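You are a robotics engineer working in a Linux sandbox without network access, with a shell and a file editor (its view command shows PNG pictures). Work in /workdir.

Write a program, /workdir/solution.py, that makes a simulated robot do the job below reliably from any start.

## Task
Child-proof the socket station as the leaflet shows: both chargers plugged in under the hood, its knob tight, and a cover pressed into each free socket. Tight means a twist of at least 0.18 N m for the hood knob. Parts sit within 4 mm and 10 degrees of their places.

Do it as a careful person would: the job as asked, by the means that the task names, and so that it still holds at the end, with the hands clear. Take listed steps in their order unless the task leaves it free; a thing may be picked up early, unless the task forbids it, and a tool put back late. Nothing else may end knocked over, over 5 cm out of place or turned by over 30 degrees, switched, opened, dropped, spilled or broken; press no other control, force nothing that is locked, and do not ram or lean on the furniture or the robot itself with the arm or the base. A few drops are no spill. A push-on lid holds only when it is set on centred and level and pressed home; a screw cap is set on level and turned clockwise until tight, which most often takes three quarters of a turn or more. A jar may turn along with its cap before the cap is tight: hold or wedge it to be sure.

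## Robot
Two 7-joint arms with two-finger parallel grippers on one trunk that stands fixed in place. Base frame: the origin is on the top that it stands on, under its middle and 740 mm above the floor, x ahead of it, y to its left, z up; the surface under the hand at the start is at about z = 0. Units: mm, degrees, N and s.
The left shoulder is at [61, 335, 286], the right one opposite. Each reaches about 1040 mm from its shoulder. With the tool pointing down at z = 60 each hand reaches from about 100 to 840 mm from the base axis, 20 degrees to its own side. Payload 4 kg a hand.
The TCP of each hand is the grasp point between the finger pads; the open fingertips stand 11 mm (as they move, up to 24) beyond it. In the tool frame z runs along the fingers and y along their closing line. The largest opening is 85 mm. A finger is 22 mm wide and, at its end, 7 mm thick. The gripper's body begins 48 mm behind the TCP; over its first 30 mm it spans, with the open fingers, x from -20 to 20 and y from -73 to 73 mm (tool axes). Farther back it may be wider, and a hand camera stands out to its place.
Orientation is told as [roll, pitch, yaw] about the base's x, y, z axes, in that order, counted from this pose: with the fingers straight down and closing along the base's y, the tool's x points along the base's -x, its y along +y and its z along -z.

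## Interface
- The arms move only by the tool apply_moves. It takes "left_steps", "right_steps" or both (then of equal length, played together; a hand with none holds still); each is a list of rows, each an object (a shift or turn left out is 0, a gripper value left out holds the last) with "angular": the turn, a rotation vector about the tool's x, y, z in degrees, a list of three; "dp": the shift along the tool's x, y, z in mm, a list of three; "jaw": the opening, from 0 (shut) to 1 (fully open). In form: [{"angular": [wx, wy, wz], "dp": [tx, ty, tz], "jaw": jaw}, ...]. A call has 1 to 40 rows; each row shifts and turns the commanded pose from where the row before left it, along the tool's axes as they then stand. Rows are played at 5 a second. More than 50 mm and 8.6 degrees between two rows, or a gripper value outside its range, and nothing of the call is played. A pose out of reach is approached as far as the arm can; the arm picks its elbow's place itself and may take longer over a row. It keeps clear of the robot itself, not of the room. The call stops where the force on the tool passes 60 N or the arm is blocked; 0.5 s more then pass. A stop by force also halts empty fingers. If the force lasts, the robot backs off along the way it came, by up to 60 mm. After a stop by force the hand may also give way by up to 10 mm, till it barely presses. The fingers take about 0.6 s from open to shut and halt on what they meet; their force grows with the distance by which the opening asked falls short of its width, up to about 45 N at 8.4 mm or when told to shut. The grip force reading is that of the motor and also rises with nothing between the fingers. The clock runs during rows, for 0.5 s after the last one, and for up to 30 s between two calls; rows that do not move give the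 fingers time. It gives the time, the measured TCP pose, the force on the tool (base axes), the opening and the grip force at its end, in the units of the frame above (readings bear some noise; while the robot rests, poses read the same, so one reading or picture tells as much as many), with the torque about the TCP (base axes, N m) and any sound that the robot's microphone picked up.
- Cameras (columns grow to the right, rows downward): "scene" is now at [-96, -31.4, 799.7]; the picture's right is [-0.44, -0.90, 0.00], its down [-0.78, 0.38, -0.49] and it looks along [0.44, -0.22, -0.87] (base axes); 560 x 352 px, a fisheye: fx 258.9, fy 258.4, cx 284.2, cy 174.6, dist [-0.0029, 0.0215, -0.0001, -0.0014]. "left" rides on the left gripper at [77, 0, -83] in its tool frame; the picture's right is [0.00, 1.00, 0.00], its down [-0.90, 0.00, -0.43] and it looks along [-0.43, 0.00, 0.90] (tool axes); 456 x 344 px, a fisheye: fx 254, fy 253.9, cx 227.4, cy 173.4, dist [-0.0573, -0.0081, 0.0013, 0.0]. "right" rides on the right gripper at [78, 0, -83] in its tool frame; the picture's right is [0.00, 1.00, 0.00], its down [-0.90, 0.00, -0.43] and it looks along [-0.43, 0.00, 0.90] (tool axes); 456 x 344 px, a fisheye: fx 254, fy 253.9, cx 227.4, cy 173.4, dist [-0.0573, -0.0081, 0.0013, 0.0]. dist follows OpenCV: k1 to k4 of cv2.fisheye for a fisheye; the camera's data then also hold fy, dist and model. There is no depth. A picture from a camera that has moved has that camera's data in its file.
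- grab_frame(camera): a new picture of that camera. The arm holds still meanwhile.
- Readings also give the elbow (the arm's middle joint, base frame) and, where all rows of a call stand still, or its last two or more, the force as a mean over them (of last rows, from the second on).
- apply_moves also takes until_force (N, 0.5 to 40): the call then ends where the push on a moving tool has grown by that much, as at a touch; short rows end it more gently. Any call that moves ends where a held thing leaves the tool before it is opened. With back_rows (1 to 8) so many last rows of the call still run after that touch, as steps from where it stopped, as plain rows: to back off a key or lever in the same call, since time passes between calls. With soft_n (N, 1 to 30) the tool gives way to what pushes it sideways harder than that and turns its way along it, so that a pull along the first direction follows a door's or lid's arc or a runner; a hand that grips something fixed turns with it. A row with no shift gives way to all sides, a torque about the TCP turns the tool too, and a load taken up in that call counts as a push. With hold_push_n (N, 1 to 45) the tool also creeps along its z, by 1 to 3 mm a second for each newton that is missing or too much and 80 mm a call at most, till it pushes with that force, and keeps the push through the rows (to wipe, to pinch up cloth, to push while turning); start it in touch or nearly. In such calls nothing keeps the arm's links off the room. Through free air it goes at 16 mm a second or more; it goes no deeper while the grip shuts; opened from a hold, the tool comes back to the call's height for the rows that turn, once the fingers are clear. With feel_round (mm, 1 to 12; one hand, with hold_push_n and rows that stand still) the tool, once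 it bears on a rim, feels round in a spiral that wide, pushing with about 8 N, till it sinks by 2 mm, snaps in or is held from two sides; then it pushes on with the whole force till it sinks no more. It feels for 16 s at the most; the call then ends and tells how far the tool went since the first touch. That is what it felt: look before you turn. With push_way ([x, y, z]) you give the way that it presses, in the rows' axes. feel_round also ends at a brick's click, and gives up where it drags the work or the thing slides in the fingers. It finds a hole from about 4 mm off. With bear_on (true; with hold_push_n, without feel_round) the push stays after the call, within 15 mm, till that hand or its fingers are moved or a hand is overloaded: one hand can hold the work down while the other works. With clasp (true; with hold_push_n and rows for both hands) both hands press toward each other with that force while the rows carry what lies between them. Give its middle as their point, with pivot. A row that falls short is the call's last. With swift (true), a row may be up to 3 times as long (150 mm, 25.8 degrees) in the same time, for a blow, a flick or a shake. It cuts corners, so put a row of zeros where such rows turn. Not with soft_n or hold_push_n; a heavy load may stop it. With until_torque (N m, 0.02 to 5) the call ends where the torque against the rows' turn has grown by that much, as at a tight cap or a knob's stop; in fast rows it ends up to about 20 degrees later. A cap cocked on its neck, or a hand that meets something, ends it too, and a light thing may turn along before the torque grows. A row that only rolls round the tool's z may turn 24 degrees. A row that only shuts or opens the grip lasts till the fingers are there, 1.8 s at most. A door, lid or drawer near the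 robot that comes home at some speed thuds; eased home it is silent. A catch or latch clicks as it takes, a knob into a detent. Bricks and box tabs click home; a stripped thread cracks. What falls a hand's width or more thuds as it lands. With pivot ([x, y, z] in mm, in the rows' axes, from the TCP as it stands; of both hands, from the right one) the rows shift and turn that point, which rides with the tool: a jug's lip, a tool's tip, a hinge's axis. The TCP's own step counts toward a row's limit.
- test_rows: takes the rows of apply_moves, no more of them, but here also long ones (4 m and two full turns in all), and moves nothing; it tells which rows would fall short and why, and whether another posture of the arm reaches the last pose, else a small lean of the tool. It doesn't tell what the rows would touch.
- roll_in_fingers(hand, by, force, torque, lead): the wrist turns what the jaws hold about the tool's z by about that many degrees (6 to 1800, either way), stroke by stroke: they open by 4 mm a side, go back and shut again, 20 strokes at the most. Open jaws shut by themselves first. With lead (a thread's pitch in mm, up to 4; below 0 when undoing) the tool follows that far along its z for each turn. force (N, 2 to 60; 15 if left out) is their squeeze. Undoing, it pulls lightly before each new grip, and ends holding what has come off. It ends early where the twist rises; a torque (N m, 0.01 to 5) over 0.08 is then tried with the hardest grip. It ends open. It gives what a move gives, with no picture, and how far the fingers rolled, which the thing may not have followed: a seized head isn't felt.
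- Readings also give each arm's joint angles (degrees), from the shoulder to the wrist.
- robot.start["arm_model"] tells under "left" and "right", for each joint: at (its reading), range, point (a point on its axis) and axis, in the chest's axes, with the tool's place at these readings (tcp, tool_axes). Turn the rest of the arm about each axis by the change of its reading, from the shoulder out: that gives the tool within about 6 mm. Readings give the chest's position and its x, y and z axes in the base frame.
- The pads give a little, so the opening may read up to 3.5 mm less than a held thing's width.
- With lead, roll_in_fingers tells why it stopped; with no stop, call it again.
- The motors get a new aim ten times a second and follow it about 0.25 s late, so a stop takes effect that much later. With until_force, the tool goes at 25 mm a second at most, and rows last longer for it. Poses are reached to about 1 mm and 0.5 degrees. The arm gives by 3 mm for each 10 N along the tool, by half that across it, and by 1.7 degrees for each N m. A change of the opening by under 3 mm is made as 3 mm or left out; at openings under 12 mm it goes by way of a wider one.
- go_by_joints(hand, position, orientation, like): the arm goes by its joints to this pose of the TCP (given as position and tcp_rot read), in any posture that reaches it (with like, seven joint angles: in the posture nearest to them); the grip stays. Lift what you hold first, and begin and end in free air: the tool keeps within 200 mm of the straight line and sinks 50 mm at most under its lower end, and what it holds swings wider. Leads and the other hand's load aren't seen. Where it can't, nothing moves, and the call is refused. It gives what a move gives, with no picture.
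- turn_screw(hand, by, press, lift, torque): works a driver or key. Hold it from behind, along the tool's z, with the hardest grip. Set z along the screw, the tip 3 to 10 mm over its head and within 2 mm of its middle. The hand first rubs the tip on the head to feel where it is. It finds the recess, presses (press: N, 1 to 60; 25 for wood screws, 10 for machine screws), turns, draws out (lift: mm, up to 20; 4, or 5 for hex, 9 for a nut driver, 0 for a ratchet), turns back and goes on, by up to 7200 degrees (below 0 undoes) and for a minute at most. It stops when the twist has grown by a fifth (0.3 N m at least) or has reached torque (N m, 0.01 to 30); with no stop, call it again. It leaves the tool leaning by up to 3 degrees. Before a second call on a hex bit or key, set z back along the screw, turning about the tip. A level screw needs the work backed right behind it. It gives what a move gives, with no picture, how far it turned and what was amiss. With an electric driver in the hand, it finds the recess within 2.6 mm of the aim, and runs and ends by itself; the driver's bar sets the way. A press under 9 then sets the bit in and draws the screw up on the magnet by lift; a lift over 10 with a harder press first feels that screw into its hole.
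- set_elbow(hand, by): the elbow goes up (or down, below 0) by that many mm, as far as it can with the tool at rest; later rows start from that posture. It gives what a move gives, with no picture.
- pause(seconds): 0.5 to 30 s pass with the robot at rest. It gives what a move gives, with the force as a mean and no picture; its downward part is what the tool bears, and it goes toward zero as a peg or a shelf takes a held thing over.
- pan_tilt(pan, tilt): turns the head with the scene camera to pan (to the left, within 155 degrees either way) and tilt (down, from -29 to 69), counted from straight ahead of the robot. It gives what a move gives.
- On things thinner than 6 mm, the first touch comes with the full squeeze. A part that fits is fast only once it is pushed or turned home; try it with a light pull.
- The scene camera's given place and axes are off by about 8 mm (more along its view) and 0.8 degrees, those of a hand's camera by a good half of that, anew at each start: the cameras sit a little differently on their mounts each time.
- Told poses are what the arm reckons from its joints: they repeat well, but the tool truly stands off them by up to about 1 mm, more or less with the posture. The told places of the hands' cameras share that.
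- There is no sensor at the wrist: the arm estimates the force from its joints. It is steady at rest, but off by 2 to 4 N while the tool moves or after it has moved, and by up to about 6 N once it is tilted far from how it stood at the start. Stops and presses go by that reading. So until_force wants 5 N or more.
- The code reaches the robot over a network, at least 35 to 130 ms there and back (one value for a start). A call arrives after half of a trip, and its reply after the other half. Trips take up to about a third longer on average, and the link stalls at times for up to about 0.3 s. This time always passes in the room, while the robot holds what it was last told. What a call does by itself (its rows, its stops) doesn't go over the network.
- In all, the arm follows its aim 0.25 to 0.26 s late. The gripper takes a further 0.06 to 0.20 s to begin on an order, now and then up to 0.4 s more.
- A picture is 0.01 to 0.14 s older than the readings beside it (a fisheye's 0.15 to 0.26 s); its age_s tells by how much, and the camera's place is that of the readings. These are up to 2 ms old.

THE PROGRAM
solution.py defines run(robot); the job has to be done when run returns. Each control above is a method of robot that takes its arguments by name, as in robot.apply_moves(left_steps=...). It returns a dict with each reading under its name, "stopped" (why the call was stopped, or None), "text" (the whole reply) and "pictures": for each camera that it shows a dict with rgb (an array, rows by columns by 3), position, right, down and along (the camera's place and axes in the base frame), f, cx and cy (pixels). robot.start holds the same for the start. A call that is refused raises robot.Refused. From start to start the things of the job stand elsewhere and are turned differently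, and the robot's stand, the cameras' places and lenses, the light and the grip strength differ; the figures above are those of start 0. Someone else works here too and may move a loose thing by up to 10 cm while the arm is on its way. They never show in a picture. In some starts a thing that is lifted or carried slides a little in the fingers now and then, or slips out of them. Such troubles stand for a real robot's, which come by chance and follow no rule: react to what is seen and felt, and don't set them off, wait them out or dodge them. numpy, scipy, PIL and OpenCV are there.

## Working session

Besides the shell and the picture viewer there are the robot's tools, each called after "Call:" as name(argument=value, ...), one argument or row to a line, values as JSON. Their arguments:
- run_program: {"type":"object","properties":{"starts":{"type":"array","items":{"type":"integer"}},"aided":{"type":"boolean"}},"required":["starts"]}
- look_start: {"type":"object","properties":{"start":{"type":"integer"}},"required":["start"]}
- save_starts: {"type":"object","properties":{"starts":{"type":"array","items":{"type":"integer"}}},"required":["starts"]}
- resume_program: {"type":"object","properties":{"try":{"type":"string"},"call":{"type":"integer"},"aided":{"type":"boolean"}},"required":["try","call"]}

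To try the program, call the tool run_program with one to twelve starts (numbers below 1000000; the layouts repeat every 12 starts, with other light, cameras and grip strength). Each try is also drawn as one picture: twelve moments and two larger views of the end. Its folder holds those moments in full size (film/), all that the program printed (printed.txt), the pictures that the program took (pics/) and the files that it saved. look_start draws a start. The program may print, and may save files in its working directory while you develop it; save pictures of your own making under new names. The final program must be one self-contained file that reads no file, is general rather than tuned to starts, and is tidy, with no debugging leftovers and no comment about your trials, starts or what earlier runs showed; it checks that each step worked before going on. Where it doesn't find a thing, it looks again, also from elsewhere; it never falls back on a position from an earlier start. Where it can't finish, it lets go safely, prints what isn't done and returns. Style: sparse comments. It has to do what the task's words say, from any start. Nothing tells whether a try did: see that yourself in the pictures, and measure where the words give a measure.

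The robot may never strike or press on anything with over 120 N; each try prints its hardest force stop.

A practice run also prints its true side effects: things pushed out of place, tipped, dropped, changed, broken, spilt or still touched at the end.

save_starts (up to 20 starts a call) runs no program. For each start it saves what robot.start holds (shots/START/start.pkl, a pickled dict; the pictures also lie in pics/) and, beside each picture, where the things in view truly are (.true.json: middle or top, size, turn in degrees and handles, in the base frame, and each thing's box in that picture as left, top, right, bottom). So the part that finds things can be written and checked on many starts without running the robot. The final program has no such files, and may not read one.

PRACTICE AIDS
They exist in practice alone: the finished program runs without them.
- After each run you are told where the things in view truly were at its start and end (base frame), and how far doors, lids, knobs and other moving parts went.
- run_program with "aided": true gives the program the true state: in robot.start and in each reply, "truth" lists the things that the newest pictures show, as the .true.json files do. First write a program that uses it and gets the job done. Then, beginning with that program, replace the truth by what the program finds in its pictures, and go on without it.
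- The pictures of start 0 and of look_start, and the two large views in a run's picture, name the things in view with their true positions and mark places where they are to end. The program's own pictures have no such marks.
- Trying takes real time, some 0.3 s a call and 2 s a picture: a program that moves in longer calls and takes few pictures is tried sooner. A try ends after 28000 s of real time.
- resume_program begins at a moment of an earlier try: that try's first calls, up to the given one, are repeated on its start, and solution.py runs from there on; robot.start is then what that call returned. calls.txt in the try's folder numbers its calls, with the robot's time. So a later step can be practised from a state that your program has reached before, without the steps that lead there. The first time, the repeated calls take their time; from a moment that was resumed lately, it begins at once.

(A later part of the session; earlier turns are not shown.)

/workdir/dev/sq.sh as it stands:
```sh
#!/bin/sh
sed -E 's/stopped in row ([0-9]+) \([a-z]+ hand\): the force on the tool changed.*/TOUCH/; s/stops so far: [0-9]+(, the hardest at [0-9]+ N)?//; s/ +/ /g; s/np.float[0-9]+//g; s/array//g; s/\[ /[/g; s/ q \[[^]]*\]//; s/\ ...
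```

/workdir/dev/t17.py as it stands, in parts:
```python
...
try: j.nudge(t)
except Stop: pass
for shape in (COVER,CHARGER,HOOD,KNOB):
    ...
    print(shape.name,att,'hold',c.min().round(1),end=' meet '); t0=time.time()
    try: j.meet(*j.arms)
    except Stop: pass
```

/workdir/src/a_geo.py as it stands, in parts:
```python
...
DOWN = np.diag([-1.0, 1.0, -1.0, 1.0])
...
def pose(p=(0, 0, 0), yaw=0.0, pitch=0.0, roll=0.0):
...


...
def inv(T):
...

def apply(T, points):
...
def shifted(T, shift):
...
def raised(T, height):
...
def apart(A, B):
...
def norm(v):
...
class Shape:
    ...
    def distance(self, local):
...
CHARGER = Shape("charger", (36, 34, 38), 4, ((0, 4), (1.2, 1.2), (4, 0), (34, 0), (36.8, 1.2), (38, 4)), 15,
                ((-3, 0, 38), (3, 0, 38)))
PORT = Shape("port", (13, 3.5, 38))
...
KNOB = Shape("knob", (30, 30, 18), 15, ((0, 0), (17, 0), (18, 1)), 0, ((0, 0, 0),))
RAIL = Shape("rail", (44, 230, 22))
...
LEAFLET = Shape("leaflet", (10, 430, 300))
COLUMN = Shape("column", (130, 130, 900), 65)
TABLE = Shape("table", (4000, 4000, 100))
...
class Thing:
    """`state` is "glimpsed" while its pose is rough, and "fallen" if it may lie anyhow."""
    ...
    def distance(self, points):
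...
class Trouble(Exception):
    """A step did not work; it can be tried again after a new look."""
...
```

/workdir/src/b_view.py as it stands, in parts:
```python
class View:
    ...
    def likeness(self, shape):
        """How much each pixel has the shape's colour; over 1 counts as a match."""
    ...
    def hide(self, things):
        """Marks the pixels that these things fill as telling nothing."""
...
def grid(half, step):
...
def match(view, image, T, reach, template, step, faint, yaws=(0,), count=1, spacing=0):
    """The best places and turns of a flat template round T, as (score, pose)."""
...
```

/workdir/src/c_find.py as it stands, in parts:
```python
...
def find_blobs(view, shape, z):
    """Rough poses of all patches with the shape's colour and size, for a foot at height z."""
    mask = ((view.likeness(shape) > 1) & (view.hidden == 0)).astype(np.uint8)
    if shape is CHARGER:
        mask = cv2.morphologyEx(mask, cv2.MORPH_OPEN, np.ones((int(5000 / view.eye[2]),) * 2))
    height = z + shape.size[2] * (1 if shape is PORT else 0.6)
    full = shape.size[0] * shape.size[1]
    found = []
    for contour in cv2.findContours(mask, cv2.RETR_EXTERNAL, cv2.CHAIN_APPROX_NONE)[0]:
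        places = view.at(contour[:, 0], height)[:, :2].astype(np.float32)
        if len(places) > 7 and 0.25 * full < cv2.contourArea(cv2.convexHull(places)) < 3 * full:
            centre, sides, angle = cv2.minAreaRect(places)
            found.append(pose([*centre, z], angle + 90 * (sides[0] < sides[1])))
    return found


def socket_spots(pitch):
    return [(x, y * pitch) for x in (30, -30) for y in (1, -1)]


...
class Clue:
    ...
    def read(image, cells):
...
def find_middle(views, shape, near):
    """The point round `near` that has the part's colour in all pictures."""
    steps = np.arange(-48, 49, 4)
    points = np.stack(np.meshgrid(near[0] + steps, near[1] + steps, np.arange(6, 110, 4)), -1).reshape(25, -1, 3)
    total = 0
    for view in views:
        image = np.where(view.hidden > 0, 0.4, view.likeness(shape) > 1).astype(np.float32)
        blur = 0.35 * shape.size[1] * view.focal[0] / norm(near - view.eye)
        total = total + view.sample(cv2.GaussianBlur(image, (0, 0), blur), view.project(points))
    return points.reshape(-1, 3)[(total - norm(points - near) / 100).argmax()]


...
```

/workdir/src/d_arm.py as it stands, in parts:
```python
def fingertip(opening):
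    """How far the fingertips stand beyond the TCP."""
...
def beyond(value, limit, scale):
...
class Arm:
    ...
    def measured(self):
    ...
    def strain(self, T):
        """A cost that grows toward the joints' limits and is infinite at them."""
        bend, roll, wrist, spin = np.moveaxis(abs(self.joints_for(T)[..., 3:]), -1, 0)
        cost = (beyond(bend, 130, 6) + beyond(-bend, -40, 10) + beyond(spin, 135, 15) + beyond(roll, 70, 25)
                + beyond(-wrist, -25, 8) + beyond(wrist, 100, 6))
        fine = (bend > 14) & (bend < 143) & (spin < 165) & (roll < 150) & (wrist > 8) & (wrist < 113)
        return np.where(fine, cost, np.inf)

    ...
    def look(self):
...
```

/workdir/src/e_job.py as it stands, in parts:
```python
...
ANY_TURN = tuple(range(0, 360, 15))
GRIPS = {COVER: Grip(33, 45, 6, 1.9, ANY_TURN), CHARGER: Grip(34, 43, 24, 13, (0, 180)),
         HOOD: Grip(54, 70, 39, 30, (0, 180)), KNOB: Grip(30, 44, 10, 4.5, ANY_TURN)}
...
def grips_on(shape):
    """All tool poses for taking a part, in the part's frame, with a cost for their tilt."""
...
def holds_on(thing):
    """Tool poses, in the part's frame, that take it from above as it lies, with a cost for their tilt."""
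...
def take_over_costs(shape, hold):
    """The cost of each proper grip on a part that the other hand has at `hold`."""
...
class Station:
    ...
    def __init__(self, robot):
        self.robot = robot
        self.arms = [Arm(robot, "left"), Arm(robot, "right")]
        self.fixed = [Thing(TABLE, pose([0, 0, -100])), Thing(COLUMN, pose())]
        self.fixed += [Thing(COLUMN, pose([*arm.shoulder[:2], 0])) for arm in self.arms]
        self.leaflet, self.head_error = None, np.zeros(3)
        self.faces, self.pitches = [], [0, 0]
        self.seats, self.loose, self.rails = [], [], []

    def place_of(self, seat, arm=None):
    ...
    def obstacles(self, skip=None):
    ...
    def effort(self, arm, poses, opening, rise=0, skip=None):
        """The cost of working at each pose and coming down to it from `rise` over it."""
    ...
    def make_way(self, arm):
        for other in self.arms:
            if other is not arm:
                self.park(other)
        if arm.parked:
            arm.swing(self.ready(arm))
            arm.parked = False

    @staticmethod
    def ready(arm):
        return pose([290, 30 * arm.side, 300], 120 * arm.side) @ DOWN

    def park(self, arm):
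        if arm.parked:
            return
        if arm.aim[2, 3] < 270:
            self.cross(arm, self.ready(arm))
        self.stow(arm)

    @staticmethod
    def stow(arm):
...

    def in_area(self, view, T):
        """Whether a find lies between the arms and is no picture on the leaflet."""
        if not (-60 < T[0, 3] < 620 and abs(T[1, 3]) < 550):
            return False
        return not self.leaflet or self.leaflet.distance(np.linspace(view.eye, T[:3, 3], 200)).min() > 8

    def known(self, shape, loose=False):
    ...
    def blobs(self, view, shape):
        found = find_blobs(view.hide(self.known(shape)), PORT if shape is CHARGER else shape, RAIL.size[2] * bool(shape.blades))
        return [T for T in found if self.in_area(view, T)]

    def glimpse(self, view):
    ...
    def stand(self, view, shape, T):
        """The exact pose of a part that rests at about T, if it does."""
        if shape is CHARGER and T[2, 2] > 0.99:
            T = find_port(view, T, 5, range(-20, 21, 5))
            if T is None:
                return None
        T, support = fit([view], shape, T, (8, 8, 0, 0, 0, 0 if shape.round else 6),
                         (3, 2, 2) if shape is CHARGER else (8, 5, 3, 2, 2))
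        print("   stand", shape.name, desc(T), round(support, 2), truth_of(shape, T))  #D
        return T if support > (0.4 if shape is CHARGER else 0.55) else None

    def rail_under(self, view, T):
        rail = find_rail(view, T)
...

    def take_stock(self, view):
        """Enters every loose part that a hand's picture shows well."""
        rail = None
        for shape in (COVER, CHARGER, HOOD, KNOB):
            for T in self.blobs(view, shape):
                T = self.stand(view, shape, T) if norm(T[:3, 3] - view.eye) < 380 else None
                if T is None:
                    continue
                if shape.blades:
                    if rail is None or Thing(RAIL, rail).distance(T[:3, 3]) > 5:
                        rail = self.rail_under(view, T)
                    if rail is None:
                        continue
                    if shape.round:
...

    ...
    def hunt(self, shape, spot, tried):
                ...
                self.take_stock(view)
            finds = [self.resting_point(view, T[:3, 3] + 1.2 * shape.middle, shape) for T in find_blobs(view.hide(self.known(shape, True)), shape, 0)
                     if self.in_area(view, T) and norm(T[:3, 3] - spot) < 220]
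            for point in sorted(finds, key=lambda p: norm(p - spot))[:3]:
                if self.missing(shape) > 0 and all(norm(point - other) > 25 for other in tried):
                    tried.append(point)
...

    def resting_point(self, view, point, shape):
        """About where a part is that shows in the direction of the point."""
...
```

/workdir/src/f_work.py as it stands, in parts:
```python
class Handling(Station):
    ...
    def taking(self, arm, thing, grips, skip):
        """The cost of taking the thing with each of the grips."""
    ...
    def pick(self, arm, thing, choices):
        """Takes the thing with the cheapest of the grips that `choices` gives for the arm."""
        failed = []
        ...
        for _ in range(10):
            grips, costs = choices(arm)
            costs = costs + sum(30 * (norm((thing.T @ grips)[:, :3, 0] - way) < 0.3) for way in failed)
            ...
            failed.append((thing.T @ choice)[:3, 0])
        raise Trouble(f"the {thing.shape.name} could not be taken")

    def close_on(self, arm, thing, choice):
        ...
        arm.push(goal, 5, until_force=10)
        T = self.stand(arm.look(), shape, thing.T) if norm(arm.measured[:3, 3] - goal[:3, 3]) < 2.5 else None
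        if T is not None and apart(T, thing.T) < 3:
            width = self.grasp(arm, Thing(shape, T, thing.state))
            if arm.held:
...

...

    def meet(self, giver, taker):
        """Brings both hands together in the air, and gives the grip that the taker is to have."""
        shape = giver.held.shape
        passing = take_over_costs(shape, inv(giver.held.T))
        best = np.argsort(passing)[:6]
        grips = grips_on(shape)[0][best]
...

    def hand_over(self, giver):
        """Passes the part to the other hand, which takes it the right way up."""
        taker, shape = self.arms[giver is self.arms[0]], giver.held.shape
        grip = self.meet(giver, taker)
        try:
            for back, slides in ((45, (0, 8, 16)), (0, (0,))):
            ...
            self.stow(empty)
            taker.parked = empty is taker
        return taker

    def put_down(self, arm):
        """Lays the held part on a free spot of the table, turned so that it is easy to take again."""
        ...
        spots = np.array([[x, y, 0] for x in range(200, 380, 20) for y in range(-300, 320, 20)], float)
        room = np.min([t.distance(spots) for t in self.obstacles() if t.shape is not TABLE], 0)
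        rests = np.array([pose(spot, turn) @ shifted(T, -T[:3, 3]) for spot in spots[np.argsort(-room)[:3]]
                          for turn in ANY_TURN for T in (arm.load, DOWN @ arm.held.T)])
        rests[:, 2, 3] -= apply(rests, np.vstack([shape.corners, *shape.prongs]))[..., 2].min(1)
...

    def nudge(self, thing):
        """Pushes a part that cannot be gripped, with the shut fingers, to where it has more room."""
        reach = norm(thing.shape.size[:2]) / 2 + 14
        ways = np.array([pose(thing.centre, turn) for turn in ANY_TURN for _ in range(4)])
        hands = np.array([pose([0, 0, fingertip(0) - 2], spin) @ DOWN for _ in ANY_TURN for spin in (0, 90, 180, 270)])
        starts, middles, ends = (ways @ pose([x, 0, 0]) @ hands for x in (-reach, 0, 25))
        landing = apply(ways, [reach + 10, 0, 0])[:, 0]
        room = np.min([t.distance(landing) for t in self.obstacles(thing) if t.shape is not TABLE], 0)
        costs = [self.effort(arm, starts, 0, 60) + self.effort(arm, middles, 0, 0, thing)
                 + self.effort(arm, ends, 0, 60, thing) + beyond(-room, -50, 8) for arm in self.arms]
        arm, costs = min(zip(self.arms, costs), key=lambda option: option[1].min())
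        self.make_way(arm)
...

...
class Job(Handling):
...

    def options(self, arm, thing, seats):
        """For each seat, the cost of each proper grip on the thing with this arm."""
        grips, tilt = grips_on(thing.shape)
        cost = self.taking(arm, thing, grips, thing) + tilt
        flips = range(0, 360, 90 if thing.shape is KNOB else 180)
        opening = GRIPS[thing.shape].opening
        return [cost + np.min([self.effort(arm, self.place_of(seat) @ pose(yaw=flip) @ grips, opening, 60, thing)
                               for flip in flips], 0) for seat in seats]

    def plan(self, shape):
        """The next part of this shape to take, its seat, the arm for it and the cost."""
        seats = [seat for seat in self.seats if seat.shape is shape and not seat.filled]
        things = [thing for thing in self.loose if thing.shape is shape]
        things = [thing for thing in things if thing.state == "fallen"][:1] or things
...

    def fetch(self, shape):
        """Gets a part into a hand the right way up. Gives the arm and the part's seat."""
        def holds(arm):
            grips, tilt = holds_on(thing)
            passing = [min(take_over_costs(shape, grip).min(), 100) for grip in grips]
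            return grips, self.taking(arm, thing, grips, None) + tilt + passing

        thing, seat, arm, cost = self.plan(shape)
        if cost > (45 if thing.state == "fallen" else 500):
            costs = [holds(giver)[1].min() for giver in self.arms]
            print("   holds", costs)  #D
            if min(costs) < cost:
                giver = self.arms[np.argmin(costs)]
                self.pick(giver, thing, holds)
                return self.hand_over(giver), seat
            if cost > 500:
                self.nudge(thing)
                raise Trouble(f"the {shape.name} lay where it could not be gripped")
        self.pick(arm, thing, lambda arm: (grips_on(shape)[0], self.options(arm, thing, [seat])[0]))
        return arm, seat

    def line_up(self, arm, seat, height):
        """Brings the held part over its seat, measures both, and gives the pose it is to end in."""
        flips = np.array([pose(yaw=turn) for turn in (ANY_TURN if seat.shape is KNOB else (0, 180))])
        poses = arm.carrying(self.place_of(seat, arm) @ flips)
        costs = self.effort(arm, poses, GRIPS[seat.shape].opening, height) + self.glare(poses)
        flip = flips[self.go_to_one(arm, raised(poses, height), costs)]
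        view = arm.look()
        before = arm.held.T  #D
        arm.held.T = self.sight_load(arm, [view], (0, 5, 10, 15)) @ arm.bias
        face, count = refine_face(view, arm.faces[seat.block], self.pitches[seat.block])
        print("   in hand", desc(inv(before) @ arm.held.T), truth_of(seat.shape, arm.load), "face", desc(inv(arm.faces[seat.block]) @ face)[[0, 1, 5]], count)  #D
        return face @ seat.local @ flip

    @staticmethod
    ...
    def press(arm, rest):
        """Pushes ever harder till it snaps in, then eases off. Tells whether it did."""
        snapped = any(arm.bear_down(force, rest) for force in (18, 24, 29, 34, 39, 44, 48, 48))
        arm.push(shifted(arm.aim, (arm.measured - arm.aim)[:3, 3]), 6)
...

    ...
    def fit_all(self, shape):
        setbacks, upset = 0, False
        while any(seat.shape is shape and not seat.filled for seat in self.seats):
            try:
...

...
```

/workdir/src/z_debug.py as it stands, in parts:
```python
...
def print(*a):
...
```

```bash
cd /workdir && python3 - <<'EOF'
def edit(p, *pairs):
    s=open(p).read()
    for a,b in pairs:
        assert s.count(a)==1,(p,a,s.count(a))
        s=s.replace(a,b)
    open(p,'w').write(s)
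edit('src/d_arm.py',
('''        """A cost that grows toward the joints' limits and is infinite at them."""
''','''        """A cost that grows toward the limits of the joints and of the wrist's room between the
        side wall and the other arm, and is infinite at them."""
        out = self.side * (T[..., 1, 3] - self.links[2] * T[..., 1, 2])
'''),
('''+ beyond(-wrist, -25, 8) + beyond(wrist, 100, 6))''','''+ beyond(-wrist, -25, 8) + beyond(wrist, 100, 6) + beyond(out, 440, 20) + beyond(-out, 280, 25))'''),
('''return np.where(fine, cost, np.inf)''','''return np.where(fine & (out < 500), cost, np.inf)'''))
edit('src/c_find.py',
('''    if shape is CHARGER:
        mask = cv2.morphologyEx(mask, cv2.MORPH_OPEN, np.ones((int(5000 / view.eye[2]),) * 2))
''',''),
('''def socket_spots(pitch):''','''def find_strays(view, shape, near):
    """Points on the lines of sight to parts that may lie round `near`, the likeliest first."""
    view.hidden[200:] = 1
    if shape is not CHARGER:
        points = [T[:3, 3] + 1.2 * shape.middle for T in find_blobs(view, shape, 0)]
        return sorted((p for p in points if norm(p - near) < 220), key=lambda p: norm(p - near))
    x, y = grid((36, 36), 3)
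    template = cv2.GaussianBlur((np.hypot(x, y) < 21).astype(np.float32), (0, 0), 1)
    image = np.clip(view.likeness(shape) * (1 - view.hidden), 1.2, 2).astype(np.float32)
    hits = match(view, image, pose([*near[:2], 25]), 170, template, 3, 0.3, count=3, spacing=30)
    return [T[:3, 3] for score, T in hits if score > 0.42]


def socket_spots(pitch):'''),
('''np.where(view.hidden > 0, 0.4, view.likeness(shape) > 1)''','''np.where(view.hidden > 0, 0.4, np.clip(view.likeness(shape) - 0.9, 0, 1) ** (2 if shape is CHARGER else 0.3))'''))
edit('src/e_job.py',
('''        self.seats, self.loose, self.rails = [], [], []
''','''        self.seats, self.loose, self.rails, self.doubted = [], [], [], []
'''),
('''    def in_area(self, view, T):
        """Whether a find lies between the arms and is no picture on the leaflet."""
        if not (-60 < T[0, 3] < 620 and abs(T[1, 3]) < 550):
            return False
        return not self.leaflet or self.leaflet.distance(np.linspace(view.eye, T[:3, 3], 200)).min() > 8
''','''    def in_area(self, view, point):
        """Whether a find lies between the arms and is no picture on the leaflet."""
        if not (-60 < point[0] < 620 and abs(point[1]) < 550):
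            return False
        return not self.leaflet or self.leaflet.distance(np.linspace(view.eye, point, 200)).min() > 8
'''),
('''        found = find_blobs(view.hide(self.known(shape)), PORT if shape is CHARGER else shape, RAIL.size[2] * bool(shape.blades))
        return [T for T in found if self.in_area(view, T)]
''','''        look, foot = PORT if shape is CHARGER else shape, RAIL.size[2] * bool(shape.blades)
        return [T for T in find_blobs(view.hide(self.known(shape)), look, foot) if self.in_area(view, T[:3, 3])]
'''),
('''                if T is None:
                    continue
                if shape.blades:
                    if rail is None or Thing(RAIL, rail).distance(T[:3, 3]) > 5:
                        rail = self.rail_under(view, T)
                    if rail is None:
                        continue
''','''                if T is None or any(t.shape is shape and apart(t.T, T) < 20 for t in self.doubted):
                    continue
                if shape.blades:
                    if not self.rides(rail, T):
                        rail = self.rail_under(view, T)
                    if not self.rides(rail, T):
                        continue
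'''),
('''    def take_stock(self, view):''','''    @staticmethod
    def rides(rail, T):
        return rail is not None and (abs(apply(inv(rail), T[:3, 3])[0, :2]) < [7, 125]).all()

    def take_stock(self, view):'''),
('''            finds = [self.resting_point(view, T[:3, 3] + 1.2 * shape.middle, shape) for T in find_blobs(view.hide(self.known(shape, True)), shape, 0)
                     if self.in_area(view, T) and norm(T[:3, 3] - spot) < 220]
            for point in sorted(finds, key=lambda p: norm(p - spot))[:3]:
''','''            finds = find_strays(view.hide(self.known(shape, True)), shape, spot)
            for point in [self.resting_point(view, p, shape) for p in finds if self.in_area(view, p)][:3]:
'''))
edit('src/f_work.py',
('''        if T is None:
            raise Trouble(f"the {thing.shape.name} is not where it was")''','''        if T is None:
            self.doubted.append(thing)
            raise Trouble(f"the {thing.shape.name} is not where it was")'''),
('''        raise Trouble(f"the {thing.shape.name} could not be taken")''','''        self.doubted.append(thing)
        raise Trouble(f"the {thing.shape.name} could not be taken")'''),
('''        T = self.stand(arm.look(), shape, thing.T) if norm(arm.measured[:3, 3] - goal[:3, 3]) < 2.5 else None
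        if T is not None and apart(T, thing.T) < 3:
''','''        arrived = norm(arm.measured[:3, 3] - goal[:3, 3]) < 2.5
        T = self.stand(arm.look(), shape, thing.T) if arrived and thing.state == "standing" else thing.T
        if arrived and T is not None and apart(T, thing.T) < 3:
'''),
('''    def meet(self, giver, taker):
        """Brings both hands together in the air, and gives the grip that the taker is to have."""
        shape = giver.held.shape
        passing = take_over_costs(shape, inv(giver.held.T))
''','''    def meet(self, giver, taker, onward):
        """Brings both hands together in the air, and gives the grip that the taker is to have."""
        shape = giver.held.shape
        passing = take_over_costs(shape, inv(giver.held.T)) + onward
        if np.isinf(passing.min()):
            raise Trouble(f"the {shape.name} has to be laid down another way")
'''),
('''    def hand_over(self, giver):
        """Passes the part to the other hand, which takes it the right way up."""
        taker, shape = self.arms[giver is self.arms[0]], giver.held.shape
        grip = self.meet(giver, taker)
''','''    def hand_over(self, giver, taker, onward):
        """Passes the part to the other hand, which takes it the right way up. `onward` is what
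        each of its grips would cost afterwards."""
        shape, grip = giver.held.shape, self.meet(giver, taker, onward)
'''),
('''            taker.parked = empty is taker
        return taker
''','''            taker.parked = empty is taker
'''),
('''        ways = np.array([pose(thing.centre, turn) for turn in ANY_TURN for _ in range(4)])
        hands = np.array([pose([0, 0, fingertip(0) - 2], spin) @ DOWN for _ in ANY_TURN for spin in (0, 90, 180, 270)])
        starts, middles, ends = (ways @ pose([x, 0, 0]) @ hands for x in (-reach, 0, 25))
        landing = apply(ways, [reach + 10, 0, 0])[:, 0]
        room = np.min([t.distance(landing) for t in self.obstacles(thing) if t.shape is not TABLE], 0)
        costs = [self.effort(arm, starts, 0, 60) + self.effort(arm, middles, 0, 0, thing)
                 + self.effort(arm, ends, 0, 60, thing) + beyond(-room, -50, 8) for arm in self.arms]
''','''        ways = list(itertools.product(ANY_TURN, (0, 90, 180, 270), (25, 70, 120)))

        def along(share, more):
            return np.array([pose(thing.centre, turn) @ pose([share * far + more, 0, fingertip(0) - 2], spin) @ DOWN
                             for turn, spin, far in ways])

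        starts, ends = along(0, -reach), along(1, 0)
        landing = raised(along(1, reach - 14), -fingertip(0))[:, :3, 3]
        room = self.room(landing, thing)
        costs = [self.effort(arm, starts, 0, 60) + beyond(-room, -50, 8) + norm(landing - thing.centre) / 30
                 + np.max([self.effort(arm, along(share, 0), 0, 60, thing) for share in np.linspace(0, 1, 5)], 0)
                 for arm in self.arms]
'''),
('''        room = np.min([t.distance(spots) for t in self.obstacles() if t.shape is not TABLE], 0)
        rests = np.array([pose(spot, turn) @ shifted(T, -T[:3, 3]) for spot in spots[np.argsort(-room)[:3]]
''','''        rests = np.array([pose(spot, turn) @ shifted(T, -T[:3, 3]) for spot in spots[np.argsort(-self.room(spots))[:3]]
'''),
('''    def put_down(self, arm):''','''    def room(self, points, skip=None):
        """The free space round points on the table; the arms' columns need a wider berth."""
        things = [t for t in self.obstacles(skip) if t.shape is not TABLE]
        return np.min([t.distance(points) - 50 * (t.shape in (COLUMN, LEAFLET)) for t in things], 0)

    def put_down(self, arm):'''),
('''    def options(self, arm, thing, seats):
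        """For each seat, the cost of each proper grip on the thing with this arm."""
        grips, tilt = grips_on(thing.shape)
        cost = self.taking(arm, thing, grips, thing) + tilt
        flips = range(0, 360, 90 if thing.shape is KNOB else 180)
        opening = GRIPS[thing.shape].opening
        return [cost + np.min([self.effort(arm, self.place_of(seat) @ pose(yaw=flip) @ grips, opening, 60, thing)
                               for flip in flips], 0) for seat in seats]
''','''    def free_seats(self, shape):
        return [seat for seat in self.seats if seat.shape is shape and not seat.filled]

    def placing(self, arm, seat, grips, skip=None):
        """The cost of setting a part into the seat with each of the grips."""
        flips = [pose(yaw=turn) for turn in range(0, 360, 90 if seat.shape is KNOB else 180)]
        opening = GRIPS[seat.shape].opening
        return np.min([self.effort(arm, self.place_of(seat) @ flip @ grips, opening, 60, skip) for flip in flips], 0)

    def options(self, arm, thing, seats):
        """For each seat, the cost of each proper grip on the thing with this arm."""
        grips, tilt = grips_on(thing.shape)
        cost = self.taking(arm, thing, grips, thing) + tilt
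        return [cost + self.placing(arm, seat, grips, thing) for seat in seats]
'''),
('''        seats = [seat for seat in self.seats if seat.shape is shape and not seat.filled]
        things =''','''        seats = self.free_seats(shape)
        things ='''),
('''        while any(seat.shape is shape and not seat.filled for seat in self.seats):''','''        while self.free_seats(shape):'''),
('(18, 24, 29, 34, 39, 44, 48, 48)','(18, 24, 29, 34, 39, 44, 48, 52, 52)'))
p='src/f_work.py'; s=open(p).read()
a=s.index('    def fetch(self, shape):'); b=s.index('    def line_up(')
s=s[:a]+'''    def fetch(self, shape):
        """Gets a part into a hand the right way up. Gives the arm and the part's seat."""
        thing, seat, arm, cost = self.plan(shape)
        if cost > (45 if thing.state == "fallen" else 500):
            taker = self.fetch_with_both(thing, cost)
            if taker:
                grip = inv(taker.held.T)[None]
                return taker, min(self.free_seats(shape), key=lambda seat: self.placing(taker, seat, grip)[0])
            if cost > 500:
                self.nudge(thing)
                raise Trouble(f"the {shape.name} lay where it could not be gripped")
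        self.pick(arm, thing, lambda: (grips_on(shape)[0], self.options(arm, thing, [seat])[0]))
        return arm, seat

    def fetch_with_both(self, thing, limit):
        """One hand takes the thing as it lies and passes it on, if that costs less than `limit`."""
        def holds(giver, onward):
            grips, tilt = holds_on(thing)
            passing = [min(*take_over_costs(thing.shape, grip) + onward, 100) for grip in grips]
            return grips, self.taking(giver, thing, grips, None) + tilt + passing

        plans, proper = [], grips_on(thing.shape)[0]
        for giver, taker in (self.arms, self.arms[::-1]):
            onward = np.min([self.placing(taker, seat, proper, thing) for seat in self.free_seats(thing.shape)], 0)
            plans.append((holds(giver, onward)[1].min(), giver, taker, onward))
        print("   holds", [plan[0] for plan in plans])  #D
        cost, giver, taker, onward = min(plans, key=lambda plan: plan[0])
        if cost >= limit:
            return None
        self.pick(giver, thing, lambda: holds(giver, onward))
        self.hand_over(giver, taker, onward)
        return taker

'''+s[b:]
s=s.replace("grips, costs = choices(arm)","grips, costs = choices()").replace("that `choices` gives for the arm.","that `choices` gives.")
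open(p,'w').write(s)
EOF
cat dev/t12.py; sed -i 's/try: j.meet(\*j.arms)/try: j.meet(*j.arms,0)/; s/    except Stop: pass/    except (Stop,Trouble) as e: print(e,end="")/' dev/t17.py; python3 dev/t17.py | sed -n '7,9p' | dev/sq.sh
```

```text
exec(open('/workdir/dev/t11.py').read().split("if __name__")[0])
exec(open('/workdir/dev/t10.py').read().split("if __name__")[0].replace("exec(open('/workdir/dev/lib.py').read())",""))
import time
from multiprocessing import Pool
def world(D,sh,c):
    th=[Thing(BLOCK,pose([270,89,0])),Thing(BLOCK,pose([270,-210,0])),Thing(POST,pose([270,123,34]))]; same=[]; me=None; seen=set()
    for d in D:
        for t in d['truth']:
            k=t['name'].split()[-1]; p=np.array(t['centre']); key=(k,*p)
            if key in seen: continue
            seen.add(key)
            if k==sh.name and norm(p-c)<32 and (me is None or norm(p-c)<norm(np.array(me['centre'])-c)): me=t; continue
            if k=='rail': th.append(Thing(RAIL,pose([*p[:2],0],t['yaw']+90)))
            elif k in SH and t['tilt']<3:
                s=SH[k]; T=Thing(s,pose(p-[0,0,(s.size[2]-s.blades)/2],t['yaw']+90*(k=='hood')))
                (same if s is sh else th).append(T)
    return th,same,me
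def one(case):
    name,shn,c,V,D=case; sh=SH[shn]; th,same,me=world(D,sh,c); t0=time.time()
    for v in V:
        s=unit(v.eye-c); v.hide([t for t in th if 0<t.distance(c+s)<t.distance(c)<120]+same)
    T,sup=find_fallen(V,sh,c)
    tilt=np.degrees(np.arccos(np.clip(T[2,2],-1,1))); m=apply(T,[0,0,(sh.size[2]-sh.blades)/2])[0]
    txt=f"{name} {shn} sup {sup:.2f} tilt {tilt:.0f} yaw {yaw_of(T):.0f} xz {T[2,0]:.1f} "+(f"| err {(m-me['centre']).round(1)} tilt {me['tilt']} yaw {me['yaw']}" if me else "| none")+f" {time.time()-t0:.0f}s"
    return txt,name,T
def all_cases(args):
    out=[]
    if 'old' in args: out+=[(n,sh.name,c+[3,-4,0],V,D) for n,sh,c,t,V,D in cases()]
    for pat in [a for a in args if a[0]=='0']:
        out+=[(run[-11:].replace('_start','/')+f'/{n}',sh.name,p,*views(run,n)) for run,sh,n,p in studies(pat)]
    only=[a for a in args if a in SH]
    return [c for c in out if not only or c[1] in only]
if __name__=='__main__':
    C=all_cases(sys.argv[1:])
    if 'false' in sys.argv: C=[c for c in C if not world(c[4],SH[c[1]],c[2])[2]][:10]
    if 'true' in sys.argv: C=[c for c in C if world(c[4],SH[c[1]],c[2])[2]]
    cv2.setNumThreads(0)
    with Pool(2) as P:
        for txt,n,T in P.imap(one,C): print(txt,flush=True)
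left [266 -330 98 0 0 15] [11.44 11.44 12.81 12.81 13.52]
cover (0, 180) hold 7.1 meet left [420 13 241 86 50 177] [6.33 6.33 6.35 6.36 6.36]
cover (90, 0) hold 11.6 meet left [386 9 207 29 35 122] [13.11 13.12 13.14 13.17 13.22]
```

```bash
cd /workdir && ls && wc -l src/* && cat build.sh && cat src/a_geo.py src/b_view.py
```

```text
build.sh
dev
pics
runs
shots
solution.py
src
start0
  164 src/a_geo.py
  220 src/b_view.py
  226 src/c_find.py
  195 src/d_arm.py
  406 src/e_job.py
  512 src/f_work.py
   91 src/z_debug.py
 1814 total
#!/bin/sh
cd /workdir
if [ "$1" = final ]; then cat src/[a-y]_*.py | grep -v '  #D$' > solution.py; else cat src/*.py > solution.py; fi
python3 -c "import ast;ast.parse(open('/workdir/solution.py').read())"
"""Child-proofs the socket station in the leaflet's order: chargers, covers, hood, knob."""
import itertools
from contextlib import suppress
from dataclasses import dataclass
from functools import cached_property

import cv2
import numpy as np
from scipy.ndimage import gaussian_filter
from scipy.optimize import least_squares, linear_sum_assignment
from scipy.spatial.transform import Rotation

# Lengths are in mm and angles in degrees. A pose is a 4x4 matrix in the base frame.
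DOWN = np.diag([-1.0, 1.0, -1.0, 1.0])
FACE = 34.0
SLOT = 6.35
STUD_TOP = 62.0
EDGE_BLUR = 0.6
HAND_CAMERA = np.array([77.0, 0.0, -83.0])


def pose(p=(0, 0, 0), yaw=0.0, pitch=0.0, roll=0.0):
    T = np.eye(4)
    T[:3, :3] = Rotation.from_euler("xyz", [roll, pitch, yaw], degrees=True).as_matrix()
    T[:3, 3] = p
    return T


def twist(x):
    T = np.eye(4)
    T[:3, :3] = Rotation.from_rotvec(x[3:], degrees=True).as_matrix()
    T[:3, 3] = x[:3]
    return T


def inv(T):
    return np.linalg.inv(T)


def apply(T, points):
    return np.atleast_2d(points) @ np.swapaxes(T[..., :3, :3], -1, -2) + T[..., None, :3, 3]


def shifted(T, shift):
    T = T.copy()
    T[..., :3, 3] += shift
    return T


def raised(T, height):
    return shifted(T, [0, 0, height])


def yaw_of(T):
    return np.degrees(np.arctan2(T[1, 0], T[0, 0]))


def turn_between(A, B):
    return Rotation.from_matrix(A[:3, :3].T @ B[:3, :3]).as_rotvec(degrees=True)


def apart(A, B):
    return np.linalg.norm(A[:2, 3] - B[:2, 3])


def wrap(angle, period=360):
    return (angle + period / 2) % period - period / 2


def norm(v):
    return np.linalg.norm(v, axis=-1)


def unit(v):
    return v / norm(v)[..., None]


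def frame(y, z, p=(0, 0, 0)):
    """The pose with that y axis and with its z axis as near to z as can be."""
    T, x = pose(p), unit(np.cross(y, z))
    T[:3, :3] = np.c_[x, y, np.cross(x, y)]
    return T


@dataclass(frozen=True, eq=False)
class Shape:
    """A rounded box with its origin in the middle of its foot. Blades are spaced along its x.
    `profile` lists (height, inset) where its edges are bevelled; `marks` are holes in an end."""
    name: str
    size: tuple
    corner: float = 0.0
    profile: tuple = ()
    blades: float = 0.0
    marks: tuple = ()

    @property
    def round(self):
        return self.corner == self.size[0] / 2

    @property
    def middle(self):
        return np.array([0, 0, self.size[2] / 2])

    def ring(self, z, inset=0.0):
        radius = max(self.corner - inset, 0)
        a = np.radians(np.linspace(0, 90, 10 if self.round else 4))
        quarter = np.array(self.size[:2]) / 2 - inset - radius + radius * np.c_[np.cos(a), np.sin(a)]
        xy = np.vstack([quarter * s for s in ((1, 1), (-1, 1), (-1, -1), (1, -1))])
        return np.c_[xy, np.full(len(xy), z)]

    @cached_property
    def corners(self):
        return np.vstack([self.ring(*level) for level in self.profile or ((0,), (self.size[2],))])

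    @cached_property
    def prongs(self):
        """The corners of each blade."""
        box = np.array(list(itertools.product((-0.75, 0.75), (-3.15, 3.15), (0, -self.blades))))
        return [box + [x, 0, 0] for x in (SLOT, -SLOT) if self.blades]

    def distance(self, local):
        q = np.abs(local - self.middle) - np.array(self.size) / 2
        flat = q[..., :2] + self.corner
        side = norm(np.maximum(flat, 0)) + np.minimum(flat.max(-1), 0) - self.corner
        q = np.stack([side, q[..., 2]], -1)
        return norm(np.maximum(q, 0)) + np.minimum(q.max(-1), 0)


COVER = Shape("cover", (33, 33, 12), 16.5, ((0, 0), (9.5, 0), (12, 3)), 15)
CHARGER = Shape("charger", (36, 34, 38), 4, ((0, 4), (1.2, 1.2), (4, 0), (34, 0), (36.8, 1.2), (38, 4)), 15,
                ((-3, 0, 38), (3, 0, 38)))
PORT = Shape("port", (13, 3.5, 38))
HOOD = Shape("hood", (112, 54, 50), 3, ((0, 0), (47, 0), (49.1, 0.9), (50, 3)), 0,
             ((-33, 0, 50), (0, 0, 50), (33, 0, 50)))
KNOB = Shape("knob", (30, 30, 18), 15, ((0, 0), (17, 0), (18, 1)), 0, ((0, 0, 0),))
RAIL = Shape("rail", (44, 230, 22))
BLOCK = Shape("block", (120, 136, FACE), 6)
POST = Shape("post", (11, 11, STUD_TOP), 5.5)
LEAFLET = Shape("leaflet", (10, 430, 300))
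COLUMN = Shape("column", (130, 130, 900), 65)
TABLE = Shape("table", (4000, 4000, 100))


@dataclass(eq=False)
class Thing:
    """`state` is "glimpsed" while its pose is rough, and "fallen" if it may lie anyhow."""
    shape: Shape
    T: np.ndarray
    state: str = "standing"

    @property
    def centre(self):
        return apply(self.T, self.shape.middle)[0]

    def distance(self, points):
        return self.shape.distance((points - self.T[:3, 3]) @ self.T[:3, :3])


class Trouble(Exception):
    """A step did not work; it can be tried again after a new look."""


class Blocked(Trouble):
    """The arm cannot take that pose."""


class View:
    """A fisheye picture with its camera's pose. A hand's camera is tied to the `tool` pose as it
    reads, and `mount` corrects how it sits there."""

    def __init__(self, picture, tool=None, mount=np.eye(4)):
        self.rgb = picture["rgb"].astype(np.float32)
        self.grey = self.rgb.mean(2)
        self.lab = cv2.cvtColor(cv2.GaussianBlur(self.rgb, (0, 0), 0.8) / 255, cv2.COLOR_RGB2Lab)
        u, _, vt = np.linalg.svd(np.array([picture[k] for k in ("right", "down", "along")], float).T)
        self.told = pose(picture["position"] if tool is None else apply(tool, HAND_CAMERA)[0])
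        self.told[:3, :3] = u @ vt
        self.focal = np.array([picture["f"], picture["fy"]])
        self.centre = np.array([picture["cx"], picture["cy"]])
        self.dist = np.r_[picture["dist"][::-1], 1]
        self.hidden = np.zeros(self.grey.shape, np.float32)
        self.correct(mount)

    def correct(self, mount):
        T = self.told @ mount
        self.eye, self.axes = T[:3, 3], T[:3, :3]
        return self

    def project(self, points):
        q = (np.asarray(points, float) - self.eye) @ self.axes
        r = norm(q[..., :2]) + 1e-9
        t = np.arctan2(r, q[..., 2])
        return q[..., :2] * (t * np.polyval(self.dist, t * t) / r)[..., None] * self.focal + self.centre

    def ray(self, pixels):
        m = (np.asarray(pixels, float) - self.centre) / self.focal
        t = d = norm(m) + 1e-9
        for _ in range(12):
            t = d / np.polyval(self.dist, t * t)
        return np.concatenate([m * (np.sin(t) / d)[..., None], np.cos(t)[..., None]], -1) @ self.axes.T

    def at(self, pixels, z):
        ray = self.ray(pixels)
        return self.eye + ray * ((z - self.eye[2]) / np.minimum(ray[..., 2], -0.02))[..., None]

    def inside(self, pixels, margin=3):
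        return ((pixels > margin) & (pixels < np.array(self.rgb.shape[1::-1]) - 1 - margin)).all(-1)

    def shows(self, pixels):
        return self.inside(pixels) & (self.sample(self.hidden, pixels[None])[0] < 0.5)

    def sample(self, image, pixels):
        pixels = pixels.astype(np.float32)
        return cv2.remap(image, pixels[..., 0], pixels[..., 1], cv2.INTER_LINEAR)

    def flat(self, image, T, half, step):
        """The image as it lies on the xy plane of T, with each cell's place."""
        x, y = grid(half, step)
        places = apply(T, np.stack([x, y, 0 * x], -1))
        return self.sample(image, self.project(places)), places

    def likeness(self, shape):
        """How much each pixel has the shape's colour; over 1 counts as a match."""
        light, a, b = np.moveaxis(self.lab, -1, 0)
        if shape is COVER:
            return (a - 0.6 * np.maximum(b, 0)) / 9.5
        if shape is HOOD:
            return np.minimum(-a - 0.4 * b, -2 * a) / 9
        if shape is KNOB:
            return np.minimum(b / (light + 16) / 0.42, (b - 1.5 * a) / 12)
        if shape is RAIL:
            warmth = np.clip(4 * (a + b), 0, 255).astype(np.uint8)
            return (warmth - cv2.medianBlur(warmth, 161).astype(np.float32)) / 32
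        if shape is CHARGER:
            table, cool = np.percentile(light, 40), self.coolness()
            dark = np.minimum((table - light) / (0.25 * table), 1.5 + cool)
            return np.min([np.maximum(cool, dark), 1 + (table + 14 - light) / 8, 2 - self.likeness(HOOD)], 0)
        return (cv2.GaussianBlur(b, (0, 0), 5) - b) / 6

    def coolness(self):
        """Over 1 where a pixel lacks the brown of the table."""
        red, green, blue = np.moveaxis(cv2.GaussianBlur(self.rgb, (0, 0), 1), -1, 0)
        warmth = (red - blue) / (red + green + blue + 30)
        cool, warm = np.percentile(warmth, (10, 65))
        return 2 * (warm - warmth) / max(warm - cool, 0.03)

    def hide(self, things):
        """Marks the pixels that these things fill as telling nothing."""
        mask = np.zeros(self.grey.shape, np.uint8)
        for thing in things:
            if unit(thing.centre - self.eye) @ self.axes[:, 2] > 0.3:
                cv2.fillPoly(mask, [outline(self, thing.shape, thing.T)[1].round().astype(np.int32)], 1)
        self.hidden = cv2.dilate(mask, np.ones((5, 5))).astype(np.float32)
        return self


def grid(half, step):
    return np.meshgrid(*[np.arange(-round(h / step), round(h / step) + 1) * step for h in half], indexing="ij")


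def patch(x, y, centre, half):
    return ((abs(x - centre[0]) <= half[0]) & (abs(y - centre[1]) <= half[1])).astype(np.float32)


def correlate(flat, template, faint):
    """Normalised correlation, in which contrast fainter than `faint` counts for little."""
    template = (template - template.mean()).astype(np.float32)
    even = np.full_like(template, 1 / template.size)
    flat = flat - flat.mean()
    spread = cv2.matchTemplate(flat * flat, even, cv2.TM_CCORR) - cv2.matchTemplate(flat, even, cv2.TM_CCORR) ** 2
    scale = template.std() * template.size * np.sqrt(np.maximum(spread, 0) + faint ** 2)
    return cv2.matchTemplate(flat, template, cv2.TM_CCORR) / scale


def match(view, image, T, reach, template, step, faint, yaws=(0,), count=1, spacing=0):
    """The best places and turns of a flat template round T, as (score, pose)."""
    edge = np.array(template.shape) // 2
    hits = []
    for yaw in yaws:
        turned = T @ pose(yaw=yaw)
        flat, places = view.flat(image, turned, reach + edge * step, step)
        score = correlate(flat, template, faint)
        places = places[edge[0]:, edge[1]:][:score.shape[0], :score.shape[1]]
        for _ in range(count):
            i, k = np.unravel_index(score.argmax(), score.shape)
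            found = turned.copy()
            found[:3, 3] = places[i, k]
            if 0 < i < score.shape[0] - 1 and 0 < k < score.shape[1] - 1:
                found = found @ pose([step * summit(*score[i - 1:i + 2, k]), step * summit(*score[i, k - 1:k + 2]), 0])
                hits.append((score[i, k], found))
            score[norm(places - places[i, k]) <= spacing] = -1
    best = []
    for score, found in sorted(hits, key=lambda hit: -hit[0]):
        if len(best) < count and all(apart(found, other) > spacing for _, other in best):
            best.append((score, found))
    return best


def summit(before, peak, after):
    return np.clip((after - before) / (2 * (2 * peak - before - after) + 1e-9), -0.5, 0.5)


def outline(view, shape, T):
    """Points on the shape's silhouette in its own frame, their pixels and the outward normals."""
    corners = shape.corners
    rays = apply(T, corners) - view.eye
    axis = rays.mean(0)
    plane = rays @ np.linalg.svd(axis[None])[2][1:].T / (rays @ axis)[:, None] * norm(axis) ** 2
    hull = corners[cv2.convexHull(plane.astype(np.float32), returnPoints=False)[:, 0]]
    hull = np.vstack([hull, hull[:1]])
    run = np.r_[0, np.cumsum(norm(np.diff(view.project(apply(T, hull)), axis=0)))]
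    stops = np.linspace(0, run[-1], int(np.clip(run[-1] / 2, 24, 200)), endpoint=False)
    points = np.stack([np.interp(stops, run, hull[:, i]) for i in range(3)], -1)
    pixels = view.project(apply(T, points))
    along = np.roll(pixels, -1, 0) - np.roll(pixels, 1, 0)
    normals = along[:, ::-1] * [1, -1] / (norm(along)[:, None] + 1e-9)
    return points, pixels, normals * np.sign((normals * (pixels - pixels.mean(0))).sum())


def edge_offsets(view, image, pixels, normals, reach):
    """How far along each normal the strongest edge lies, and its strength."""
    steps = np.arange(-reach - 1.5, reach + 1.6, 0.5)
    profile = view.sample(image, pixels[:, None] + steps[None, :, None] * normals[:, None])
    change = profile[:, :-4] - profile[:, 4:]
    change = norm(change) if change.ndim == 3 else change
    peak = (change[:, 1:-1] >= change[:, :-2]) & (change[:, 1:-1] > change[:, 2:])
    merit = peak * change[:, 1:-1] * (1 - 0.5 * (steps[3:-3] / reach) ** 2)
    best, rows = merit.argmax(1) + 1, np.arange(len(pixels))
    offsets = steps[best + 2] + 0.5 * summit(change[rows, best - 1], change[rows, best], change[rows, best + 1])
    return offsets, np.where((merit.max(1) > 0) & view.shows(pixels), change[rows, best], 0)


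def find_port(view, T, reach, yaws=(0,)):
    """The blue port on the top of a charger at about T, as the charger's pose."""
    x, y = grid((8, 5), 0.5)
    template = cv2.GaussianBlur(patch(x, y, (0, 0), (5.5, 1.3)), (0, 0), 1.5)
    top = pose([0, 0, CHARGER.size[2]])
    hits = match(view, -view.lab[..., 2], T @ top, reach, template, 0.5, 0.7, yaws)
    return hits[0][1] @ inv(top) if hits and hits[0][0] > 0.7 else None


def port_marks(view, T, reach):
    found, top = find_port(view, T, reach), [0, 0, CHARGER.size[2]]
    if found is None:
        return []
    normals = np.tile(np.eye(2), (20, 1))
    return [(view, np.tile(top, (40, 1)), view.project(apply(found, top)), normals, np.ones(40, bool), 0)]


def fit(views, shape, T, slack, reaches=(8, 5, 3, 2, 2), axes=None):
    """Moves T till the silhouette lies on the pictures' edges. `slack` is the doubt in the three
    shifts and three turns about the shape's middle, along `axes`. Gives the pose and the share
    of the outline that lies on an edge."""
    about = np.eye(4) if axes is None else axes.copy()
    about[:3, 3] = apply(T, shape.middle)[0]
    slack, back = np.array(slack, float), inv(about)
    x, now = np.zeros(7), T
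    for reach in reaches:
        seen, total = [], 0
        for view in views:
            points, pixels, normals = outline(view, shape, now)
            total += max(view.shows(pixels).sum(), 0.6 * len(pixels))
            if reach > 2 and shape is not CHARGER:
                image, least = np.clip(view.likeness(shape), 0, 1.6), 0.25
            else:
                image, least = view.rgb, 10
            offsets, strength = edge_offsets(view, image, pixels, normals, reach)
            seen.append((view, points, pixels + offsets[:, None] * normals, normals, strength > least, EDGE_BLUR))
            if shape is CHARGER:
                marks = port_marks(view, now, reach + 2)
                seen, total = seen + marks, total + 40 * len(marks)

        def misses(x):
            moved = about @ twist(x[:6] * slack) @ back @ T
            return np.concatenate([((v.project(apply(moved, p)) - goal) * n).sum(1)[ok] + blur * x[6]
                                   for v, p, goal, n, ok, blur in seen])

        for scale in (reach / 2, reach / 3, reach / 4):
            r = misses(x)
            J = np.stack([(misses(x + 1e-3 * e) - r) * 1e3 for e in np.eye(7)], 1)
            weighted = J.T / (1 + (r / scale) ** 2) / 4
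            x = x - np.linalg.solve(weighted @ J + np.eye(7), weighted @ r + x)
        now = about @ twist(x[:6] * slack) @ back @ T
    return now, (abs(misses(x)) < 1).sum() / total
```

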